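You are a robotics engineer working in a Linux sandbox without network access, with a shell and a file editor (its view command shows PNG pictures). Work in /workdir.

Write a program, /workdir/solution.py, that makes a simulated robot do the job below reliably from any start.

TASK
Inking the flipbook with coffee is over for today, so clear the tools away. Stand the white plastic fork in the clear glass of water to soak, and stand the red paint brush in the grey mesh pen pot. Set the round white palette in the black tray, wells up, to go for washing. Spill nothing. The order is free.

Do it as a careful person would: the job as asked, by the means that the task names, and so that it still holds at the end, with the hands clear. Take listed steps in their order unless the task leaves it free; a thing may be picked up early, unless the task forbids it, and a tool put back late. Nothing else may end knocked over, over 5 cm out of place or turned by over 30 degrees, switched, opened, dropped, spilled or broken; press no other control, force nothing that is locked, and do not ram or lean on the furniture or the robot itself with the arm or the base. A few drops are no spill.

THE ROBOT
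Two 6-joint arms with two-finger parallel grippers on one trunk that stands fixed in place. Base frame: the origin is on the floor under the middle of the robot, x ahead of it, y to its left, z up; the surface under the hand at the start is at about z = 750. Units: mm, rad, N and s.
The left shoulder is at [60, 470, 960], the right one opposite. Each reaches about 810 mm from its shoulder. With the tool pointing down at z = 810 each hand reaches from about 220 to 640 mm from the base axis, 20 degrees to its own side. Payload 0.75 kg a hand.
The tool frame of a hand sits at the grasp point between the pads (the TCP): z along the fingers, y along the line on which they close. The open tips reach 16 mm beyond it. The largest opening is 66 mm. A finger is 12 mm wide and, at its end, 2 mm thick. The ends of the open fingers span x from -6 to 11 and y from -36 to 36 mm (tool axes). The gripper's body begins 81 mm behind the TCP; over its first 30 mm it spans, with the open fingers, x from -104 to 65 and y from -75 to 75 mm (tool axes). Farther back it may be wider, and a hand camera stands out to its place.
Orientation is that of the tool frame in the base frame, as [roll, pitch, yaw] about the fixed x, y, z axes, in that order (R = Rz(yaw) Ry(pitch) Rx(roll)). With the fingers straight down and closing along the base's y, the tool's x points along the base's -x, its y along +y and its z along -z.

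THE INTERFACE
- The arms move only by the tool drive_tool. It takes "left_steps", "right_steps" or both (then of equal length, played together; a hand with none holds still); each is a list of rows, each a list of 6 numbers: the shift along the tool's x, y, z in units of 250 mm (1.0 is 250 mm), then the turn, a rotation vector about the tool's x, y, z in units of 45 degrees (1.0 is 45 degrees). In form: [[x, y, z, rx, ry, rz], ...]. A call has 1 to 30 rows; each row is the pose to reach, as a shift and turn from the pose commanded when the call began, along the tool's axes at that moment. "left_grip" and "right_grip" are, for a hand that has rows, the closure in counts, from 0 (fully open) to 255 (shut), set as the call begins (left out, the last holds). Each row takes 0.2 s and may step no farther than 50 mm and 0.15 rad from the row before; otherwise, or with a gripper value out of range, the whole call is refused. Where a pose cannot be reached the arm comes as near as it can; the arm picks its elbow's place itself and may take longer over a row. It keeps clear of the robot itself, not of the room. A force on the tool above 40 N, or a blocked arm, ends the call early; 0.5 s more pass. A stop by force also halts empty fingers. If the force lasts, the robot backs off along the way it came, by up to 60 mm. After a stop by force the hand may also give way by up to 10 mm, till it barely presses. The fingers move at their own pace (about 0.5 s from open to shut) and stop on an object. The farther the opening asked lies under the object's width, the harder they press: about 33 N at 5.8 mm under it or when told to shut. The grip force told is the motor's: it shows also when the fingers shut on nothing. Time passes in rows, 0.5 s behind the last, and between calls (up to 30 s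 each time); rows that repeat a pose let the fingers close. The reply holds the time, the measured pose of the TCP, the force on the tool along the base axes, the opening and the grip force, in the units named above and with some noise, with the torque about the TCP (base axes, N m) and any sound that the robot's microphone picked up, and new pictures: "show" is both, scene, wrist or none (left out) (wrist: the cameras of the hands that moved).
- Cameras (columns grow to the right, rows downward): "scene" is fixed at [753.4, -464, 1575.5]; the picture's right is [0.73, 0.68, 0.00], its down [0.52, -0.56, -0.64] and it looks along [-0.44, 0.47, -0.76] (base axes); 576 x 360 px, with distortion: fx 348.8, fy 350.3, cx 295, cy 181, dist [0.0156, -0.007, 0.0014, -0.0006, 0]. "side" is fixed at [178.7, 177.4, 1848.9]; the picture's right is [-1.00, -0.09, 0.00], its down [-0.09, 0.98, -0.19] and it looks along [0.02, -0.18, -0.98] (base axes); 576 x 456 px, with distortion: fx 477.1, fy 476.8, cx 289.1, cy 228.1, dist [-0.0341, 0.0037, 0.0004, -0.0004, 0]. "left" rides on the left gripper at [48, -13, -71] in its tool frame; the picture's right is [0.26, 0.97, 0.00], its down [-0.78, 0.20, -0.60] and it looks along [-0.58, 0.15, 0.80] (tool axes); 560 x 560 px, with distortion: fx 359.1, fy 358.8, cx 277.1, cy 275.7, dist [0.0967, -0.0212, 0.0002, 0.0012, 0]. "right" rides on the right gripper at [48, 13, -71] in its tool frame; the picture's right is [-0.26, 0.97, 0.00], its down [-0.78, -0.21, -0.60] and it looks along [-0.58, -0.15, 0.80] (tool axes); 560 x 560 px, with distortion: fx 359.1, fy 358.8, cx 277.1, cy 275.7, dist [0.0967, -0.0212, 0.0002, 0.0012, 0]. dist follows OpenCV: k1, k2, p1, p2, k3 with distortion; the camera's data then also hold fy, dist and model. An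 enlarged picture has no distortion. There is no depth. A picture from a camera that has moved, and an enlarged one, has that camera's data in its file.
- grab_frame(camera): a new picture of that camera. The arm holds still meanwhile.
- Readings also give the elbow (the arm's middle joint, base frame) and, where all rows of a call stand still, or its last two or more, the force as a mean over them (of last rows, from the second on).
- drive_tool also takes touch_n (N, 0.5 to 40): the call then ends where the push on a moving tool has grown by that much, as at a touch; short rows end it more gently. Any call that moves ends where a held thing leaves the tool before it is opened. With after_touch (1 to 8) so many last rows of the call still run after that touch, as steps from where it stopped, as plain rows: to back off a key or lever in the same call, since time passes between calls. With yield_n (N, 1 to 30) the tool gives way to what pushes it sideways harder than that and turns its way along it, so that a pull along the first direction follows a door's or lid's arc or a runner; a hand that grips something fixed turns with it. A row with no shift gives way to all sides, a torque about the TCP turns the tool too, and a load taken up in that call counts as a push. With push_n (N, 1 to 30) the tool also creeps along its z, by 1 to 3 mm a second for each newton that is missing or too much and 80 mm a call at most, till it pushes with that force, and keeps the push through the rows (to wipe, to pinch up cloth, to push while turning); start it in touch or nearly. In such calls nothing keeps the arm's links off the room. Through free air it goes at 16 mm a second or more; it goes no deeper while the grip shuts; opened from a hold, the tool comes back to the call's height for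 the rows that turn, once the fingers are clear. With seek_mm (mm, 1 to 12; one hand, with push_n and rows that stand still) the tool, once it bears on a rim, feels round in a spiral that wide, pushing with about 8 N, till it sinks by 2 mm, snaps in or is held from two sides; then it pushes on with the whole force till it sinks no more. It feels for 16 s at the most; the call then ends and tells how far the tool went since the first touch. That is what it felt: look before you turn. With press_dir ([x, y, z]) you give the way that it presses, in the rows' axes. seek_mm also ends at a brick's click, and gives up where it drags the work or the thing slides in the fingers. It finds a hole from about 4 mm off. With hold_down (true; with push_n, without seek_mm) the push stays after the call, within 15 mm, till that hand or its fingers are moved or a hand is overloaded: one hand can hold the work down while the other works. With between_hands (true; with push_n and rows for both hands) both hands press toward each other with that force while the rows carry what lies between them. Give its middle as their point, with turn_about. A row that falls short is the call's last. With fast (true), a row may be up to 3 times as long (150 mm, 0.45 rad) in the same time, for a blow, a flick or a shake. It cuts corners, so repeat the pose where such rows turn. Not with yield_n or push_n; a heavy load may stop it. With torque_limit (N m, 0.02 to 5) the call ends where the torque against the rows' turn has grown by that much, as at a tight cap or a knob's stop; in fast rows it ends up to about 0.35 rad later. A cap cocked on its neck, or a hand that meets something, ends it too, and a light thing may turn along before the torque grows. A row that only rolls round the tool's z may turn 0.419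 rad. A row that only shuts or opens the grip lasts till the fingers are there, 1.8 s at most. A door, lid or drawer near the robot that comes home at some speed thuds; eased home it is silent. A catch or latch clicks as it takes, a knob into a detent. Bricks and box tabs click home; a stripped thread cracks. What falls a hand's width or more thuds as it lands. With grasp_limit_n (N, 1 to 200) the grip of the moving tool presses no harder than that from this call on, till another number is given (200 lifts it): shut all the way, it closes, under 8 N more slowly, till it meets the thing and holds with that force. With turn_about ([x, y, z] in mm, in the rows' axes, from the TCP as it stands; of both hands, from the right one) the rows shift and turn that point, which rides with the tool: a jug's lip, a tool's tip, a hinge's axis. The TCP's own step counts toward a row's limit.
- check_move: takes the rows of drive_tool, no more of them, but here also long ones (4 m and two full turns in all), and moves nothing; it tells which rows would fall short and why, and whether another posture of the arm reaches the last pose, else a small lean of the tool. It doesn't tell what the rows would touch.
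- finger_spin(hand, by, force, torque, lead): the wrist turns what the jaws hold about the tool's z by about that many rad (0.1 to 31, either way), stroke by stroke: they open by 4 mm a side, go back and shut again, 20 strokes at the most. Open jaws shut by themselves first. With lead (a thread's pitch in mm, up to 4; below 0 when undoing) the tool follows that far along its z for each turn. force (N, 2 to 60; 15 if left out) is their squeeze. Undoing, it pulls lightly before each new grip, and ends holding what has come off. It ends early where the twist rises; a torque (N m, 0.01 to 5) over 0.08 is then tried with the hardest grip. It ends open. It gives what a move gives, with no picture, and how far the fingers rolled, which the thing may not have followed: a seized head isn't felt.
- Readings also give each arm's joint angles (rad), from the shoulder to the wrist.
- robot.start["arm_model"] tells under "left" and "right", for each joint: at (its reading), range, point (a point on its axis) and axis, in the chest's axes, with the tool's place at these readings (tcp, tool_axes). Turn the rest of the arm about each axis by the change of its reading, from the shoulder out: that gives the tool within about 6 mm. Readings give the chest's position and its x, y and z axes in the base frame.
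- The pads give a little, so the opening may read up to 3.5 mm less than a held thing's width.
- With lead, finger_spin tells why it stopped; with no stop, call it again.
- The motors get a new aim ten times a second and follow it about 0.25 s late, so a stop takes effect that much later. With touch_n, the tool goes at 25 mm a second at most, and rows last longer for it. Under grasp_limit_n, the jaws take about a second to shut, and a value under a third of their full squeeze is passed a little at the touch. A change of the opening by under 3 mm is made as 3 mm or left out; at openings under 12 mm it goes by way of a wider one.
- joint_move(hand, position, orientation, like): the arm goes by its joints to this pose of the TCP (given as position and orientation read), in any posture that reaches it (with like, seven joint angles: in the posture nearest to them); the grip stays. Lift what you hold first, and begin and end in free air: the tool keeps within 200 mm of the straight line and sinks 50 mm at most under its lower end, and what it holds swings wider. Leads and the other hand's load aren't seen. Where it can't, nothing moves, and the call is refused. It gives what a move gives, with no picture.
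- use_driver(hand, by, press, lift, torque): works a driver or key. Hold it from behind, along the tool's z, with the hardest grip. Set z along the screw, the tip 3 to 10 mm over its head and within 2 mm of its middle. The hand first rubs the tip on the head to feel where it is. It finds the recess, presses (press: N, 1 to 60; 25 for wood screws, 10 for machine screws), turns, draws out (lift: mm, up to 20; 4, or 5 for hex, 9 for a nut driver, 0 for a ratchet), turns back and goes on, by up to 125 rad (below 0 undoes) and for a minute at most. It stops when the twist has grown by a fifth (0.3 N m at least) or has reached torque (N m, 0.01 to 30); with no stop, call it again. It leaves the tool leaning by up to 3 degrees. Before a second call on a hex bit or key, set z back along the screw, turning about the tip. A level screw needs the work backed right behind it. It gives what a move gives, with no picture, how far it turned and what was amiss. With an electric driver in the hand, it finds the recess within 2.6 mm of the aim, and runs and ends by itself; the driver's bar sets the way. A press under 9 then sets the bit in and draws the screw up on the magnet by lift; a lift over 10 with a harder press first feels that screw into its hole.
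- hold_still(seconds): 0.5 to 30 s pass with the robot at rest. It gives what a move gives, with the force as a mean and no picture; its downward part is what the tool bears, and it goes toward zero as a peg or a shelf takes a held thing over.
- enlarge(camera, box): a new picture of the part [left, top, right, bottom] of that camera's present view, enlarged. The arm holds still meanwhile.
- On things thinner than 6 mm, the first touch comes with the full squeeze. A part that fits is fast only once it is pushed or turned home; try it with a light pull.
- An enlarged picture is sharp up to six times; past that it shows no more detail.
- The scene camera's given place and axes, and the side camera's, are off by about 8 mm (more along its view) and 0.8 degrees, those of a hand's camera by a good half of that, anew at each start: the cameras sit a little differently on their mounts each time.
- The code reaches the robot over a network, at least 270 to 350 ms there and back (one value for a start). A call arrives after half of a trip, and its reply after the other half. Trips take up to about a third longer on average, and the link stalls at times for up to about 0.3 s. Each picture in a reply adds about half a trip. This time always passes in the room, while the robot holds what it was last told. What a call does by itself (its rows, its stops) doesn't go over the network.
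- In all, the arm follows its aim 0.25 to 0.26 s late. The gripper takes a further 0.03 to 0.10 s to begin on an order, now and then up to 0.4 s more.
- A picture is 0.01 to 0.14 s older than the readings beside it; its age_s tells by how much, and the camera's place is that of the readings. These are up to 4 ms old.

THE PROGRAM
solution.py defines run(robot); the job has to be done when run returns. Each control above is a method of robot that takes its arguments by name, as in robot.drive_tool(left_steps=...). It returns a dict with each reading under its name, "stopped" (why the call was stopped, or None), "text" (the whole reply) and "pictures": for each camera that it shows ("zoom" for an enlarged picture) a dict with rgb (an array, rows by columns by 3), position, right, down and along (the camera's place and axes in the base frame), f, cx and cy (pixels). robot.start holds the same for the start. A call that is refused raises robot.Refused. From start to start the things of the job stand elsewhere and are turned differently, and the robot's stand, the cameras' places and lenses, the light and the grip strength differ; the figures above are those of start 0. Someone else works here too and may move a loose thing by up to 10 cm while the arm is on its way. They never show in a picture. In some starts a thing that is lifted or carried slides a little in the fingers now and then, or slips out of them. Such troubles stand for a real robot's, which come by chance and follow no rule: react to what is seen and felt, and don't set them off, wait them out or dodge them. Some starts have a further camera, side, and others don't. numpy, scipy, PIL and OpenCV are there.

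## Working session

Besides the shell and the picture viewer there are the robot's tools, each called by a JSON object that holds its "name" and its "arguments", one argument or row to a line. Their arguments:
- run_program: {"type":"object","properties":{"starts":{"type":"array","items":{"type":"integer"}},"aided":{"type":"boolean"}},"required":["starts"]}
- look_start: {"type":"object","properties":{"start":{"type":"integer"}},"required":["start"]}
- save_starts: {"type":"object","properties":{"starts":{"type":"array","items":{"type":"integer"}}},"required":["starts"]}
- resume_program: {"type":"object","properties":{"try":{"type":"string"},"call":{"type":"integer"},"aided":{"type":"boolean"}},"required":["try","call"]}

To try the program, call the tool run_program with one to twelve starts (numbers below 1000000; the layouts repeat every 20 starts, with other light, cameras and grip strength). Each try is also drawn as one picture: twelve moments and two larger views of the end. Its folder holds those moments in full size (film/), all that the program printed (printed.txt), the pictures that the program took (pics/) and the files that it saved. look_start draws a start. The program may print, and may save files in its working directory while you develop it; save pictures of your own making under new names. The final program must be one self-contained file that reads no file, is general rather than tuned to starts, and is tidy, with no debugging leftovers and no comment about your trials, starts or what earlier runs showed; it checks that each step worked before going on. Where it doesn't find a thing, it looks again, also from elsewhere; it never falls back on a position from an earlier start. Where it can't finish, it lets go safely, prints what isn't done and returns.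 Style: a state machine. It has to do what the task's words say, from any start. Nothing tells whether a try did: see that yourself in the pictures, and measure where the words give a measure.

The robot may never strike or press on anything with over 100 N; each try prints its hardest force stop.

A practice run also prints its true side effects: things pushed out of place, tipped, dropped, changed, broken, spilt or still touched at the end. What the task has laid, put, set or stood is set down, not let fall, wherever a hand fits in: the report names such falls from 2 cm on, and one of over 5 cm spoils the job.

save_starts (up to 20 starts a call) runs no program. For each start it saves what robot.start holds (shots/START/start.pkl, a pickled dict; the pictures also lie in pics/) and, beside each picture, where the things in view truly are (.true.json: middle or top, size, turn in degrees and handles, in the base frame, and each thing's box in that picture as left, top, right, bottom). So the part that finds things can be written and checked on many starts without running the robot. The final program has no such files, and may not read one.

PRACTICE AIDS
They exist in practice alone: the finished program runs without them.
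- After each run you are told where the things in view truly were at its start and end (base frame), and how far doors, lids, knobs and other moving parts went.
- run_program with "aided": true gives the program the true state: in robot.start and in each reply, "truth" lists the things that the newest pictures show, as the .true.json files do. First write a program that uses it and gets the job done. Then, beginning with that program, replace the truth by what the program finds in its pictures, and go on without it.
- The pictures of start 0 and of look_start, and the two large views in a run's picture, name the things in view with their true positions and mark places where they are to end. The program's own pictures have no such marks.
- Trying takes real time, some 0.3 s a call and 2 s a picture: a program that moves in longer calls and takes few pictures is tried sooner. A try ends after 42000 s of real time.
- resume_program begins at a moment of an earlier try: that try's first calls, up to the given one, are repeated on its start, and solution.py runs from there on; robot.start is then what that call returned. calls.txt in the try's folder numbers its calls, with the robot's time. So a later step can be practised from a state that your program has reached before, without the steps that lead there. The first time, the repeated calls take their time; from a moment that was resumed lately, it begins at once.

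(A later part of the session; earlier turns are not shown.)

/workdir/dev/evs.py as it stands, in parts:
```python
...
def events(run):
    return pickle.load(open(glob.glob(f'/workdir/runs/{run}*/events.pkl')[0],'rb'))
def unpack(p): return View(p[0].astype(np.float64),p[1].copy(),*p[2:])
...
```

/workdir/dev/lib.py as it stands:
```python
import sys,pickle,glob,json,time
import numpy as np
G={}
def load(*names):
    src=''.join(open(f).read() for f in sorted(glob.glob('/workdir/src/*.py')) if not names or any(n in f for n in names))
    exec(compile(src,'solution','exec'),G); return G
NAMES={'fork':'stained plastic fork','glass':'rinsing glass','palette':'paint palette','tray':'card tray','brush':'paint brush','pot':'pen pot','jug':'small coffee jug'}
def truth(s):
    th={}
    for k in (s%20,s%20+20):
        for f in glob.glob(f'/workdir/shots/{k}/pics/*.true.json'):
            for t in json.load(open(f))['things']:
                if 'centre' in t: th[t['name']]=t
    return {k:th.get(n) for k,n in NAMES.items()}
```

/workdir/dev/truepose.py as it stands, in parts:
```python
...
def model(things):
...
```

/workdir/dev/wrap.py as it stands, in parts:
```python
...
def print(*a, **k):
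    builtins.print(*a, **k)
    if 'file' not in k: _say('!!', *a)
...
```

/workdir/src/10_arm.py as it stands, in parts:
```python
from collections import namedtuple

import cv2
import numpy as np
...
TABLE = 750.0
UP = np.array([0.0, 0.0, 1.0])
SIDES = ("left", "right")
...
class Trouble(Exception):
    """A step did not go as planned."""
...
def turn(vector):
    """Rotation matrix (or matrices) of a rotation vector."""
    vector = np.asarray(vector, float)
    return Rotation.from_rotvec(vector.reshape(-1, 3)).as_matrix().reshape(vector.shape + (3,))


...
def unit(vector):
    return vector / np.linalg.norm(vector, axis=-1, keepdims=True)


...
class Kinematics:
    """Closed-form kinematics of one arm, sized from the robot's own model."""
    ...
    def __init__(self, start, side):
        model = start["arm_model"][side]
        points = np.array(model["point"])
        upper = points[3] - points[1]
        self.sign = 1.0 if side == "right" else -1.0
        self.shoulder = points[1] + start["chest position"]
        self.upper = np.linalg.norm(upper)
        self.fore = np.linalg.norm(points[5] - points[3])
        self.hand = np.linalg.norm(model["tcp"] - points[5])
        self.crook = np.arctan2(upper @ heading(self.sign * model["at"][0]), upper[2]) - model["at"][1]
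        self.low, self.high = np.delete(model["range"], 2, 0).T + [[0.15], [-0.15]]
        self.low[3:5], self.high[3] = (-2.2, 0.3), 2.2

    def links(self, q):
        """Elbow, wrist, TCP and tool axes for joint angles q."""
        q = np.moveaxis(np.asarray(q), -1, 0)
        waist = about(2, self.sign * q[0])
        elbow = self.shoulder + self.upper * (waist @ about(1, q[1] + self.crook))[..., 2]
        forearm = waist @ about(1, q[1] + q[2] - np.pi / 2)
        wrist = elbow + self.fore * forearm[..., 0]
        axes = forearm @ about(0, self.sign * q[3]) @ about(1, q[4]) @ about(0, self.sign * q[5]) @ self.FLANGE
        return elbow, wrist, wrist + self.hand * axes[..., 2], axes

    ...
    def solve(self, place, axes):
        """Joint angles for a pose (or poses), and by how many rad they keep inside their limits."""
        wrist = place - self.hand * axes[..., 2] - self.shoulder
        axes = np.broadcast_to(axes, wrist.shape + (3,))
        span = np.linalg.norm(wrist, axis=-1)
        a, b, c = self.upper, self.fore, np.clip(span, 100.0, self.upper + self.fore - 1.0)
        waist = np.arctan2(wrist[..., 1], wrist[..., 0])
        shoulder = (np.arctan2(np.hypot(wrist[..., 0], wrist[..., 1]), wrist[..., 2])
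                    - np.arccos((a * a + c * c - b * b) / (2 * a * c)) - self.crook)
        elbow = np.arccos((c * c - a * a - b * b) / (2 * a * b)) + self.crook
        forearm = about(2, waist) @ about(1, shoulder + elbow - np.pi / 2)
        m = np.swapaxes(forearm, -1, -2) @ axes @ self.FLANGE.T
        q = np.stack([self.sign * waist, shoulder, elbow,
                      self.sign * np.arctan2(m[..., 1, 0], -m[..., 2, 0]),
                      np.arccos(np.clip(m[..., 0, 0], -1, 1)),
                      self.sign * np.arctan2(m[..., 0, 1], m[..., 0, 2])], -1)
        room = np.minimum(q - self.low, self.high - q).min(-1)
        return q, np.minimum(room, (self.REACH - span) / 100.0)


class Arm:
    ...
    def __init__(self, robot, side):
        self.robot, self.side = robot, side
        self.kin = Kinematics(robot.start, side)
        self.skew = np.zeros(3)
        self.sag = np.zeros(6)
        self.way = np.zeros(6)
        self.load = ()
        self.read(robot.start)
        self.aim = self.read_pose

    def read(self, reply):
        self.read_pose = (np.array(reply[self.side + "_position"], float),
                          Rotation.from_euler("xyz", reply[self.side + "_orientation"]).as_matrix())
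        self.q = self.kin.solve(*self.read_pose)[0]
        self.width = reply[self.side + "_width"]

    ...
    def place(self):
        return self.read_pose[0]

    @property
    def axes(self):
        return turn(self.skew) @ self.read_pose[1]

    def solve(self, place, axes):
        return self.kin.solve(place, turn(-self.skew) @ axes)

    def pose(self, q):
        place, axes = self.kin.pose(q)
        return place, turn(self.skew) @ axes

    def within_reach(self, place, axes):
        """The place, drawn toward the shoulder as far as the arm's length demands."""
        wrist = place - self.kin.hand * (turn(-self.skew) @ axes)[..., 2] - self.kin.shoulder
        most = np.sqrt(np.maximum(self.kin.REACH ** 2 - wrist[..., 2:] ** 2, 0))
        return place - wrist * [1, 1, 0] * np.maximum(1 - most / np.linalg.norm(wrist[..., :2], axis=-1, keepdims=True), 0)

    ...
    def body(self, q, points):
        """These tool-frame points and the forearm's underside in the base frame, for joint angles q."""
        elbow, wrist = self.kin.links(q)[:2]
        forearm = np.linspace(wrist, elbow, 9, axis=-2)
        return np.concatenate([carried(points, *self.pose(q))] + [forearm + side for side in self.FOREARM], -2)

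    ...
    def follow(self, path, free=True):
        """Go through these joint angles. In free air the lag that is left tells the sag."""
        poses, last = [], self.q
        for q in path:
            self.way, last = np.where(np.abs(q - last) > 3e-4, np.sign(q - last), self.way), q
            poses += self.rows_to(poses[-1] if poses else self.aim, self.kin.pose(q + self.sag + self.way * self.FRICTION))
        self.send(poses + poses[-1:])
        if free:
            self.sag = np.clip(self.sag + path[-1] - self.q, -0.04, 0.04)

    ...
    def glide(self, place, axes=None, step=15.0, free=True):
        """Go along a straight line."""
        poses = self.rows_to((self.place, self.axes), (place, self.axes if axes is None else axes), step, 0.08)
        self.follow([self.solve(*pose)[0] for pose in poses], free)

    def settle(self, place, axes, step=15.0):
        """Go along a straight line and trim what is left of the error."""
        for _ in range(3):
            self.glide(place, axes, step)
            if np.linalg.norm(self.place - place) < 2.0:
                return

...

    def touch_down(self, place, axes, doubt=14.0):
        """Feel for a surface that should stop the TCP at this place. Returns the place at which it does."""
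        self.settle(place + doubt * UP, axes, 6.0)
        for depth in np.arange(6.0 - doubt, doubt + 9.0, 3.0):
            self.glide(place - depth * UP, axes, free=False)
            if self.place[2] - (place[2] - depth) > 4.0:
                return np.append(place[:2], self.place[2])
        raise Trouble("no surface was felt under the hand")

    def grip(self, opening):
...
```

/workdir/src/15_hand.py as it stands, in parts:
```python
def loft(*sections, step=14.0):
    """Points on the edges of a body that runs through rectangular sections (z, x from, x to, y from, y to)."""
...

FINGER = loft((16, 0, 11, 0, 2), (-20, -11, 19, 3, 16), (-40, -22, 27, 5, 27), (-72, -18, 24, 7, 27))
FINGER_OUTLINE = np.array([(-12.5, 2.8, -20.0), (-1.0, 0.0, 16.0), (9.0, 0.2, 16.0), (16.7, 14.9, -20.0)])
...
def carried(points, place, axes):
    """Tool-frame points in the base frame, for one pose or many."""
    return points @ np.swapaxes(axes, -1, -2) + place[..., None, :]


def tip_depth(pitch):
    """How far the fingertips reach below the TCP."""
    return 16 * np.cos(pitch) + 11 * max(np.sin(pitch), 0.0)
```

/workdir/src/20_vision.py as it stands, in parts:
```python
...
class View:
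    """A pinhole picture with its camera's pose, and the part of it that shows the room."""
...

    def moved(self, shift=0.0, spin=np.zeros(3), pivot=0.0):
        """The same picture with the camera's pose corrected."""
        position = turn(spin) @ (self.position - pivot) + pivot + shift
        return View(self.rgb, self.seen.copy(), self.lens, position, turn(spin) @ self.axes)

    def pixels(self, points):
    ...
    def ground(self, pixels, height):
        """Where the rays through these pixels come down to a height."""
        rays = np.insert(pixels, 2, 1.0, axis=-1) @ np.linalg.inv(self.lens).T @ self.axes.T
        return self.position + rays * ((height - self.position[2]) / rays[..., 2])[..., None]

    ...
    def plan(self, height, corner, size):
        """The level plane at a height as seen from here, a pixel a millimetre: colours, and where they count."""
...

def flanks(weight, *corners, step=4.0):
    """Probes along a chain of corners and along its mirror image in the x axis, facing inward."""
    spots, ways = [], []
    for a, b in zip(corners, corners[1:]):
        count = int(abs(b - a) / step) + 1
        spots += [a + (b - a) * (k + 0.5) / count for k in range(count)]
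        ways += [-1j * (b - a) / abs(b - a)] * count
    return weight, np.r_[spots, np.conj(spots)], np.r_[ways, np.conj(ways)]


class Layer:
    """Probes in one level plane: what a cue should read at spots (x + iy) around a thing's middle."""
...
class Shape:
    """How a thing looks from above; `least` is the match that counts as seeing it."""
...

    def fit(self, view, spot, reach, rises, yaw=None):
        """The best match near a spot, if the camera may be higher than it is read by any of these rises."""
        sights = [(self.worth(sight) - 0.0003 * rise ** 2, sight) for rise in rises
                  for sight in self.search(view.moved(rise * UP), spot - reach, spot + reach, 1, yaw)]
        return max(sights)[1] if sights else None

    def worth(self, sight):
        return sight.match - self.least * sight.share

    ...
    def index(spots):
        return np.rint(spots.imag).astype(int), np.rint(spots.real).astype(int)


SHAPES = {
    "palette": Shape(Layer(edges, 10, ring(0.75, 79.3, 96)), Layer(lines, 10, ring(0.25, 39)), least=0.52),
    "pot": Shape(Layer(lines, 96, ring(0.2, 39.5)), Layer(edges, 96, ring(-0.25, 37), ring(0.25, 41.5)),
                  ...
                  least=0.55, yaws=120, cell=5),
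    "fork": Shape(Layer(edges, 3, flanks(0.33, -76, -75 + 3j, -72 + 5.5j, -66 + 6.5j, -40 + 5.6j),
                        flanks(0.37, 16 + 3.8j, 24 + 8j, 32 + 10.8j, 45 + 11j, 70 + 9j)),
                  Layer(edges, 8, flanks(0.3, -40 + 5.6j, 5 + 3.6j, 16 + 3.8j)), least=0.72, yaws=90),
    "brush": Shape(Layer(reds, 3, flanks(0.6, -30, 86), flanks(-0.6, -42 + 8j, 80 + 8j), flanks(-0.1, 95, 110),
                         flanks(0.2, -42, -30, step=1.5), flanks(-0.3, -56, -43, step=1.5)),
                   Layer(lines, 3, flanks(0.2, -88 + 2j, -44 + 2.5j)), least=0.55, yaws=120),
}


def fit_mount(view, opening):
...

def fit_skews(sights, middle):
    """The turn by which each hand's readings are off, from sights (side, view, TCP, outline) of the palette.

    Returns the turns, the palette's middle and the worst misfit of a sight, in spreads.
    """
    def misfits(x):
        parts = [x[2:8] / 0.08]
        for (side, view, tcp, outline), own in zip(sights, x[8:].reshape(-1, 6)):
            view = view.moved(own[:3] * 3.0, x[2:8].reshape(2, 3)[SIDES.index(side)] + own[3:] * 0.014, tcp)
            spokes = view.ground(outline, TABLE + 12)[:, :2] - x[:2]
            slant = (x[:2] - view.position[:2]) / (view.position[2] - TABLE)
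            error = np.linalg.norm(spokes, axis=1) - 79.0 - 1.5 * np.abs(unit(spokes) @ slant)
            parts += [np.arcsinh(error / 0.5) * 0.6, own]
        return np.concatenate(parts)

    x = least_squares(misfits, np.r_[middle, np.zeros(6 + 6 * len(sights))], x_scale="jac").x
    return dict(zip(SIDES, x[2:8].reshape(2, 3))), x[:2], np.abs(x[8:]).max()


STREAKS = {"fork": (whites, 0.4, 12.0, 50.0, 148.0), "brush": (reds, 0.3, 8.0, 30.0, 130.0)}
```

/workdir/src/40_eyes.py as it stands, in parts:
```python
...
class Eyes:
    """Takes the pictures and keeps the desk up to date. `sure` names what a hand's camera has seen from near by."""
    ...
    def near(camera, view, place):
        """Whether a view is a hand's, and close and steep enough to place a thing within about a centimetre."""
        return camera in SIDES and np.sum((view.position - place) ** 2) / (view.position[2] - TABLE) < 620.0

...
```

View /workdir/dev/g.png

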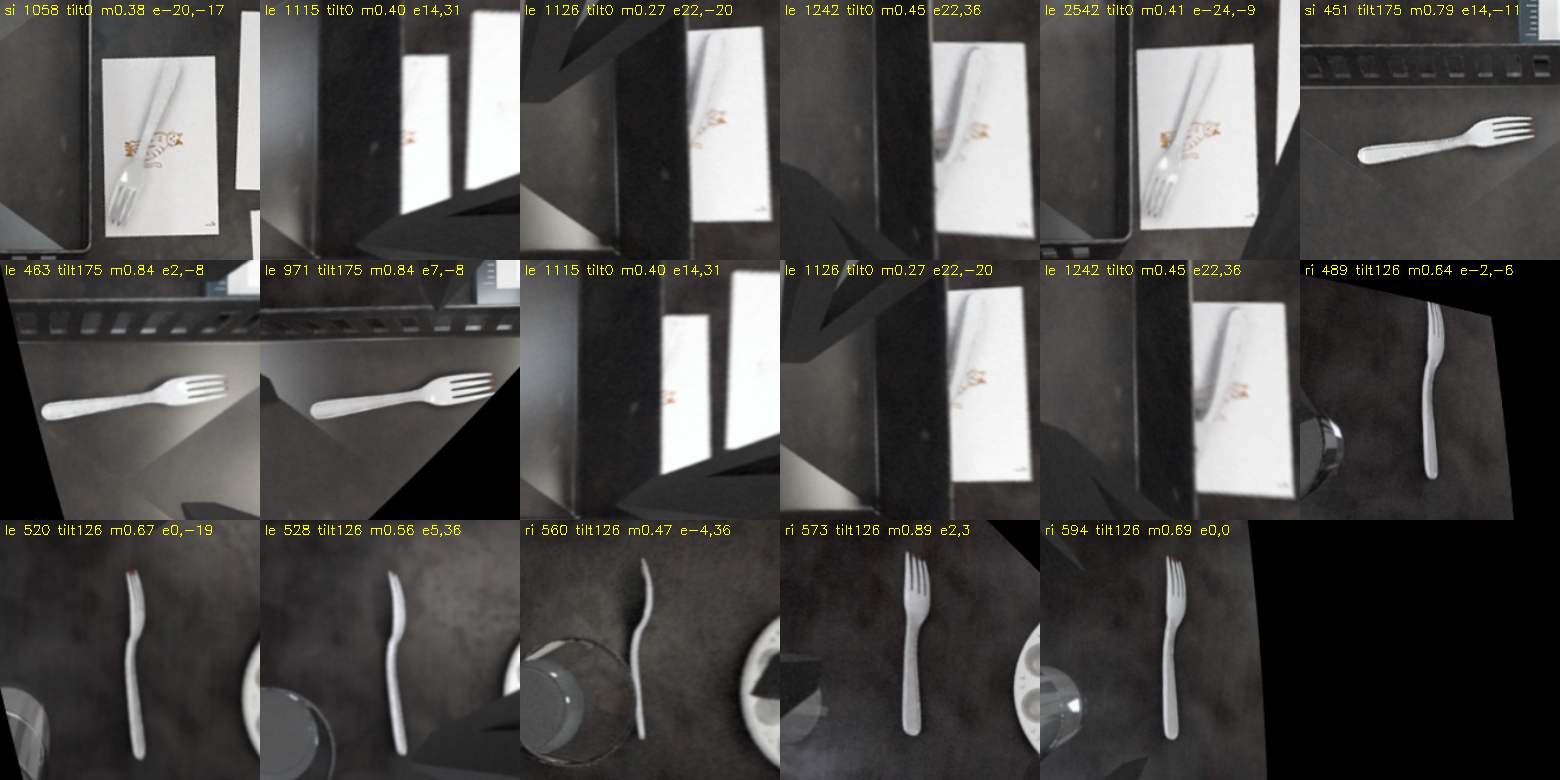

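```bash
cd /workdir && cp -r src dev/src_v017 && python - <<'EOF'
import re
def sub(path, pairs):
    s=open(path).read()
    for a,b in pairs:
        assert s.count(a)==1,(path,a,s.count(a))
        s=s.replace(a,b)
    open(path,'w').write(s)

sub('src/10_arm.py',[
("from collections import namedtuple\n","from collections import namedtuple\nfrom copy import copy\n"),
("""        self.low[3:5], self.high[3] = (-2.2, 0.3), 2.2
""","""        self.low[3:5], self.high[3] = (-2.2, 0.3), 2.2
        self.offsets = np.zeros(6)

    def corrected(self, offsets, shift):
        \"\"\"The same arm with its joints off their readings and its shoulder off its place by so much.\"\"\"
        other = copy(self)
        other.offsets, other.shoulder = offsets, self.shoulder + shift
        return other
"""),
("q = np.moveaxis(np.asarray(q), -1, 0)","q = np.moveaxis(q + self.offsets, -1, 0)"),
("self.sign * np.arctan2(m[..., 0, 1], m[..., 0, 2])], -1)","self.sign * np.arctan2(m[..., 0, 1], m[..., 0, 2])], -1) - self.offsets"),
("""\"\"\"One arm. It leads each joint by its friction and sag, and corrects for the error of its readings.\"\"\"""",
 """\"\"\"One arm: `model` is what its readings go by, `kin` what it truly does. It leads each joint by its friction and sag.\"\"\""""),
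("""        self.kin = Kinematics(robot.start, side)
        self.skew = np.zeros(3)
""","""        self.model = self.kin = Kinematics(robot.start, side)
"""),
("self.q = self.kin.solve(*self.read_pose)[0]","self.q = self.model.solve(*self.read_pose)[0]"),
("""        return self.read_pose[0]
""","""        return self.kin.pose(self.q)[0]
"""),
("""        return turn(self.skew) @ self.read_pose[1]

    def solve(self, place, axes):
        return self.kin.solve(place, turn(-self.skew) @ axes)

    def pose(self, q):
        place, axes = self.kin.pose(q)
        return place, turn(self.skew) @ axes
""","""        return self.kin.pose(self.q)[1]

    def solve(self, place, axes):
        return self.kin.solve(place, axes)
"""),
("self.kin.hand * (turn(-self.skew) @ axes)[..., 2]","self.kin.hand * axes[..., 2]"),
("carried(points, *self.pose(q))","carried(points, *self.kin.pose(q))"),
("self.kin.pose(q + self.sag + self.way * self.FRICTION))","self.model.pose(q + self.sag + self.way * self.FRICTION))"),
("""    def touch_down(self, place, axes, doubt=14.0):
        \"\"\"Feel for a surface that should stop the TCP at this place. Returns the place at which it does.\"\"\"
        self.settle(place + doubt * UP, axes, 6.0)
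        for depth in np.arange(6.0 - doubt, doubt + 9.0, 3.0):
            self.glide(place - depth * UP, axes, free=False)
            if self.place[2] - (place[2] - depth) > 4.0:
                return np.append(place[:2], self.place[2])
        raise Trouble("no surface was felt under the hand")
""","""    def touch_down(self, place, axes, above=10.0, below=14.0):
        \"\"\"Feel for a surface that should stop the TCP at this place. Returns how much higher it does, or None.\"\"\"
        self.settle(place + above * UP, axes, 6.0)
        for height in np.arange(above - 6.0, -below - 1.0, -3.0):
            self.glide(place + height * UP, axes, free=False)
            rise = self.place[2] - place[2]
            if rise > height + 4.0:
                return rise
        return None
"""),
])

sub('src/15_hand.py',[
("FINGER = loft((16, 0, 11, 0, 2), (-20, -11, 19, 3, 16), (-40, -22, 27, 5, 27), (-72, -18, 24, 7, 27))",
 "FINGER = loft((16, -1, 10, 0, 2), (-20, -13, 17, 3, 16), (-40, -24, 25, 5, 27), (-72, -20, 22, 7, 27))"),
("16 * np.cos(pitch) + 11 * max(np.sin(pitch), 0.0)","16 * np.cos(pitch) + 10 * max(np.sin(pitch), 0.0)"),
])

sub('src/20_vision.py',[
("""    def moved(self, shift=0.0, spin=np.zeros(3), pivot=0.0):
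        \"\"\"The same picture with the camera's pose corrected.\"\"\"
        position = turn(spin) @ (self.position - pivot) + pivot + shift
        return View(self.rgb, self.seen.copy(), self.lens, position, turn(spin) @ self.axes)
""","""    def moved(self, shift=0.0, spin=np.eye(3)):
        \"\"\"The same picture with the camera turned about the origin, then shifted.\"\"\"
        return View(self.rgb, self.seen.copy(), self.lens, spin @ self.position + shift, spin @ self.axes)
"""),
("""    def fit(self, view, spot, reach, rises, yaw=None):
        \"\"\"The best match near a spot, if the camera may be higher than it is read by any of these rises.\"\"\"
        sights = [(self.worth(sight) - 0.0003 * rise ** 2, sight) for rise in rises
                  for sight in self.search(view.moved(rise * UP), spot - reach, spot + reach, 1, yaw)]
""","""    def fit(self, view, spot, reach, rises=(0.0,), yaw=None):
        \"\"\"The best match near a spot, if the thing may lie above the table by any of these rises.\"\"\"
        sights = [(self.worth(sight) - 0.0003 * rise ** 2, sight) for rise in rises
                  for sight in self.search(view.moved(-rise * UP), spot - reach, spot + reach, 1, yaw)]
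"""),
("""def flanks(weight, *corners, step=4.0):
    \"\"\"Probes along a chain of corners and along its mirror image in the x axis, facing inward.\"\"\"
    spots, ways = [], []
    for a, b in zip(corners, corners[1:]):
        count = int(abs(b - a) / step) + 1
        spots += [a + (b - a) * (k + 0.5) / count for k in range(count)]
        ways += [-1j * (b - a) / abs(b - a)] * count
    return weight, np.r_[spots, np.conj(spots)], np.r_[ways, np.conj(ways)]
""","""def chain(weight, *corners, step=4.0):
    \"\"\"Probes along a chain of corners, facing to its right.\"\"\"
    spots, ways = [], []
    for a, b in zip(corners, corners[1:]):
        count = int(abs(b - a) / step) + 1
        spots += [a + (b - a) * (k + 0.5) / count for k in range(count)]
        ways += [-1j * (b - a) / abs(b - a)] * count
    return weight, np.array(spots), np.array(ways)


def flanks(weight, *corners, step=4.0):
    \"\"\"Probes along a chain of corners and along its mirror image in the x axis, facing inward.\"\"\"
    _, spots, ways = chain(weight, *corners, step=step)
    return weight, np.r_[spots, spots.conj()], np.r_[ways, ways.conj()]
"""),
("""SHAPES = {
""","""class AnyShape(Shape):
    \"\"\"A thing that looks like one of several shapes.\"\"\"

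    def __init__(self, *shapes, least):
        self.shapes, self.least = shapes, least

    def search(self, *where):
        return sorted((sight for shape in self.shapes for sight in shape.search(*where)), reverse=True)


def fork_shape(roll=0.0, slant=0.0):
    \"\"\"The fork, rolled about its length and with its tines raised by a slant.\"\"\"
    along, half, arch = np.array([(-76, 0, 2), (-75, 3, 2), (-72, 5.5, 2), (-66, 6.5, 3), (-40, 5.6, 6), (-15, 4.5, 9), (5, 3.6, 9),
                                  (16, 3.8, 7), (24, 8, 5), (32, 10.8, 3), (45, 11, 2), (58, 10, 4), (70, 9, 8)]).T
    along, section = np.r_[along[::-1], along[1:]], np.r_[-half[::-1], half[1:]] + 1j * (np.r_[arch[::-1], arch[1:]] - 5.5)
    section = section * np.exp(1j * roll) + 1j * slant * along
    corners = (along + 1j * section.real)[::1 if np.cos(roll) > 0 else -1]
    heights = (section.imag - section.imag.min())[::1 if np.cos(roll) > 0 else -1]
    levels, whole = (heights[1:] + heights[:-1]) // 10, np.abs(np.diff(corners)).sum()
    return Shape(*(Layer(edges, 5 * level + 3, *(chain(abs(b - a) / whole, a, b) for a, b in zip(
        corners[:-1][levels == level], corners[1:][levels == level]))) for level in set(levels)), least=0.72, yaws=90)


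SHAPES = {
"""),
("""    "fork": Shape(Layer(edges, 3, flanks(0.33, -76, -75 + 3j, -72 + 5.5j, -66 + 6.5j, -40 + 5.6j),
                        flanks(0.37, 16 + 3.8j, 24 + 8j, 32 + 10.8j, 45 + 11j, 70 + 9j)),
                  Layer(edges, 8, flanks(0.3, -40 + 5.6j, 5 + 3.6j, 16 + 3.8j)), least=0.72, yaws=90),
""","""    "fork": fork_shape(),
"""),
("""flanks(0.2, -88 + 2j, -44 + 2.5j)), least=0.55, yaws=120),
}
""","""flanks(0.2, -88 + 2j, -44 + 2.5j)), least=0.55, yaws=120),
}
FALLEN_FORK = AnyShape(fork_shape(), fork_shape(np.pi, 0.07), fork_shape(2.2), fork_shape(-2.2), least=0.62)
"""),
])
s=open('src/20_vision.py').read()
a=s.index('def fit_skews');b=s.index('STREAKS =')
s=s[:a]+'''def corrected(model, view, errors):
    """An arm's model and a view in its tool frame, set right by the errors of joints, shoulder and camera, in spreads."""
    joints, shoulder, spin, shift = np.split(errors, [6, 9, 12])
    return (model.corrected(joints * np.radians([0.35, 0.3, 0.35, 2.0, 2.0, 2.0]), shoulder * 3.5),
            view.moved(shift * 0.6, turn(spin * np.radians(0.35))))


def fit_errors(sights, middle):
    """The errors of both arms, from sights (arm, joint angles, view in the tool frame, outline) of the palette.

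    Returns the errors, the palette's middle and the worst misfit of a sight, in spreads.
    """
    def misfits(x):
        parts = [x[2:]]
        for (arm, q, view, outline), own in zip(sights, x[32:].reshape(-1, 3)):
            kin, view = corrected(arm.model, view, x[2:32].reshape(2, -1)[SIDES.index(arm.side)])
            place, axes = kin.pose(q)
            view = view.moved(place + 0.5 * own, axes)
            spokes = view.ground(outline, TABLE + 12)[:, :2] - x[:2]
            slant = (x[:2] - view.position[:2]) / (view.position[2] - TABLE)
            error = np.linalg.norm(spokes, axis=1) - 78.95 - 1.5 * np.abs(unit(spokes) @ slant)
            parts.append(np.arcsinh(error / 0.5) * 0.6)
        return np.concatenate(parts)

    x = least_squares(misfits, np.r_[middle, np.zeros(30 + 3 * len(sights))], x_scale="jac").x
    return x[2:32].reshape(2, -1), x[:2], np.abs(x[32:]).max()


'''+s[b:]
open('src/20_vision.py','w').write(s)
EOF
cat > dev/f2.py <<'EOF'
from evs import *
OLD=Shape(Layer(edges, 3, flanks(0.33, -76, -75 + 3j, -72 + 5.5j, -66 + 6.5j, -40 + 5.6j),flanks(0.37, 16 + 3.8j, 24 + 8j, 32 + 10.8j, 45 + 11j, 70 + 9j)),Layer(edges, 8, flanks(0.3, -40 + 5.6j, 5 + 3.6j, 16 + 3.8j)), least=0.72, yaws=90)
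print([[l.height-750 for l in s.layers] for s in FALLEN_FORK.shapes])
for run,t0 in (('017_start9',440),('015_start7',370),('015_start4',100),('015_start0',100)):
  n=0
  for e in events(run):
    if e['kind']!='update' or e['t']<t0 or 'fork' in e['skip']: continue
    T=e['truth']['fork'];c=np.array(T['centre'])
    if c[2]>770 or c[0]>580: continue
    for cam,p in e['views'].items():
        v=unpack(p);rgb,seen=v.plan(755.,np.floor(c[:2])-110,np.array([220,220]))
        if seen[60:160,60:160].mean()>.8 and n<9 and (cam in SIDES and Eyes.near(cam,v,c) or n<2):
            n+=1;o='%s %s %.0f tilt%3d'%(run[-3:],cam[:2],e['t'],T['tilt'])
            for sh in (OLD,)+FALLEN_FORK.shapes:
                S=sh.search(v,c[:2]-30,c[:2]+30,1)[0];o+=' | %.2f %3.0f,%3.0f/%4.0f'%(S.match,S.x-c[0],S.y-c[1],(np.degrees(S.yaw)-T['yaw'])%360-180)
            print(o)
EOF
python dev/f2.py
```

```text
[[np.float64(3.0), np.float64(8.0)], [np.float64(3.0), np.float64(8.0), np.float64(13.0)], [np.float64(3.0), np.float64(8.0), np.float64(13.0), np.float64(18.0)], [np.float64(3.0), np.float64(8.0), np.float64(13.0), np.float64(18.0)]]
rt9 si 451 tilt175 | 0.79  14,-11/   4 | 0.80  14,-11/   4 | 0.91  13,-11/   1 | 0.63  11,-15/-180 | 0.66  15,-13/   2
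rt9 le 463 tilt175 | 0.84   2, -8/   1 | 0.85   0, -9/   1 | 0.87   1, -9/   1 | 0.68   1,-11/ 178 | 0.59   0,-10/   1
rt9 le 971 tilt175 | 0.84   7, -8/   1 | 0.86   7, -8/   1 | 0.89   7, -8/   1 | 0.61  -1,-11/ 176 | 0.68   9, -9/  -4
rt7 ri 380 tilt175 | 0.84   1,  1/   0 | 0.82   1, -1/   0 | 0.80   1,  0/   0 | 0.61   4, -8/ 176 | 0.64   1,-12/-177
rt7 sc 394 tilt175 | 0.80   4, -6/   3 | 0.80   4, -5/   3 | 0.91   4, -6/   1 | 0.71   7, -6/ 179 | 0.71   6, -2/   1
rt7 le 410 tilt175 | 0.92   4,-14/   2 | 0.91   4,-14/   2 | 0.91   4,-15/   2 | 0.55   8,-27/-180 | 0.65   3,-25/-176
rt7 ri 435 tilt175 | 0.93   1, -1/   0 | 0.93   1,  0/   0 | 0.94   1,  0/   0 | 0.67   4, -9/ 176 | 0.69   4,  3/  -3
rt7 ri 489 tilt126 | 0.64  -2, -6/ 177 | 0.65  -2, -6/ 177 | 0.65  -2, -6/ 177 | 0.78  -1,-13/-179 | 0.86   0, -1/   0
rt7 le 520 tilt126 | 0.67   0,-19/   8 | 0.66   0,-19/   8 | 0.67   2,-15/   5 | 0.77   2,-30/-176 | 0.83   1, -9/   2
rt7 le 528 tilt126 | 0.56   5, 36/  -1 | 0.56   5, 36/  -1 | 0.64   2, -8/   7 | 0.58   2, 36/   1 | 0.75   3,-12/   2
rt7 ri 553 tilt126 | 0.51  -7, -2/ 174 | 0.53  -7,  3/ 173 | 0.62  -7,  0/   4 | 0.67  -7,-18/ 179 | 0.83  -6, -1/  -1
rt7 ri 560 tilt126 | 0.47  -4, 36/-177 | 0.51  -4, 36/-177 | 0.52 -11, -1/   5 | 0.39 -17,-28/  15 | 0.39 -15,-30/-156
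rt4 ri 190 tilt  0 | 0.93   4, -3/  -2 | 0.93   4, -3/  -2 | 0.93   3, -4/  -2 | 0.69   2, -4/  -1 | 0.73   1, -9/-179
rt4 sc 199 tilt  0 | 0.79   9,  1/   0 | 0.80   9,  1/   0 | 0.68  15,  8/  -3 | 0.64   6,  2/  -1 | 0.58   7,-21/ 179
rt4 ri 278 tilt  0 | 0.87  10, -9/  -2 | 0.89  10, -9/  -2 | 0.64  12,-10/ 174 | 0.84   8, -9/  -1 | 0.62   8,-30/ 178
rt4 ri 289 tilt  0 | 0.94   2, -1/  -2 | 0.94   2,  0/  -2 | 0.94   2, -1/  -2 | 0.70   3,-13/ 175 | 0.65   5,  4/  -5
rt4 ri 319 tilt  0 | 0.94   2, -2/  -1 | 0.94   2, -2/  -1 | 0.94   1, -2/  -1 | 0.65  -1,  5/   2 | 0.65   4,  1/  -4
rt4 ri 328 tilt  0 | 0.94   2, -1/  -2 | 0.94   2, -1/  -2 | 0.94   2, -1/  -2 | 0.68   4, -9/ 175 | 0.70   5,  0/  -5
rt4 ri 372 tilt  0 | 0.94   2, -4/  -2 | 0.94   2, -4/  -2 | 0.94   2, -4/  -1 | 0.75   1, -1/   0 | 0.72   0,-14/-179
rt4 ri 379 tilt  0 | 0.94   2,  1/  -2 | 0.94   2,  1/  -2 | 0.94   2,  1/  -2 | 0.70   3, -8/ 174 | 0.67  -1, -6/-179
rt0 ri 202 tilt  0 | 0.94 -12,-14/  -1 | 0.95 -12,-14/  -1 | 0.94 -12,-14/  -1 | 0.64 -15,-13/   2 | 0.67 -15,-25/-178
rt0 sc 222 tilt  0 | 0.90  -7, -5/   0 | 0.90  -6, -4/   0 | 0.72  -6, -5/  -1 | 0.65  -5,-19/ 178 | 0.82  -5, -5/  -1
rt0 ri 222 tilt  0 | 0.93   9,-10/  -2 | 0.94   9, -9/  -1 | 0.93   9, -9/  -1 | 0.71   7,-10/   0 | 0.72   6,-21/-178
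```

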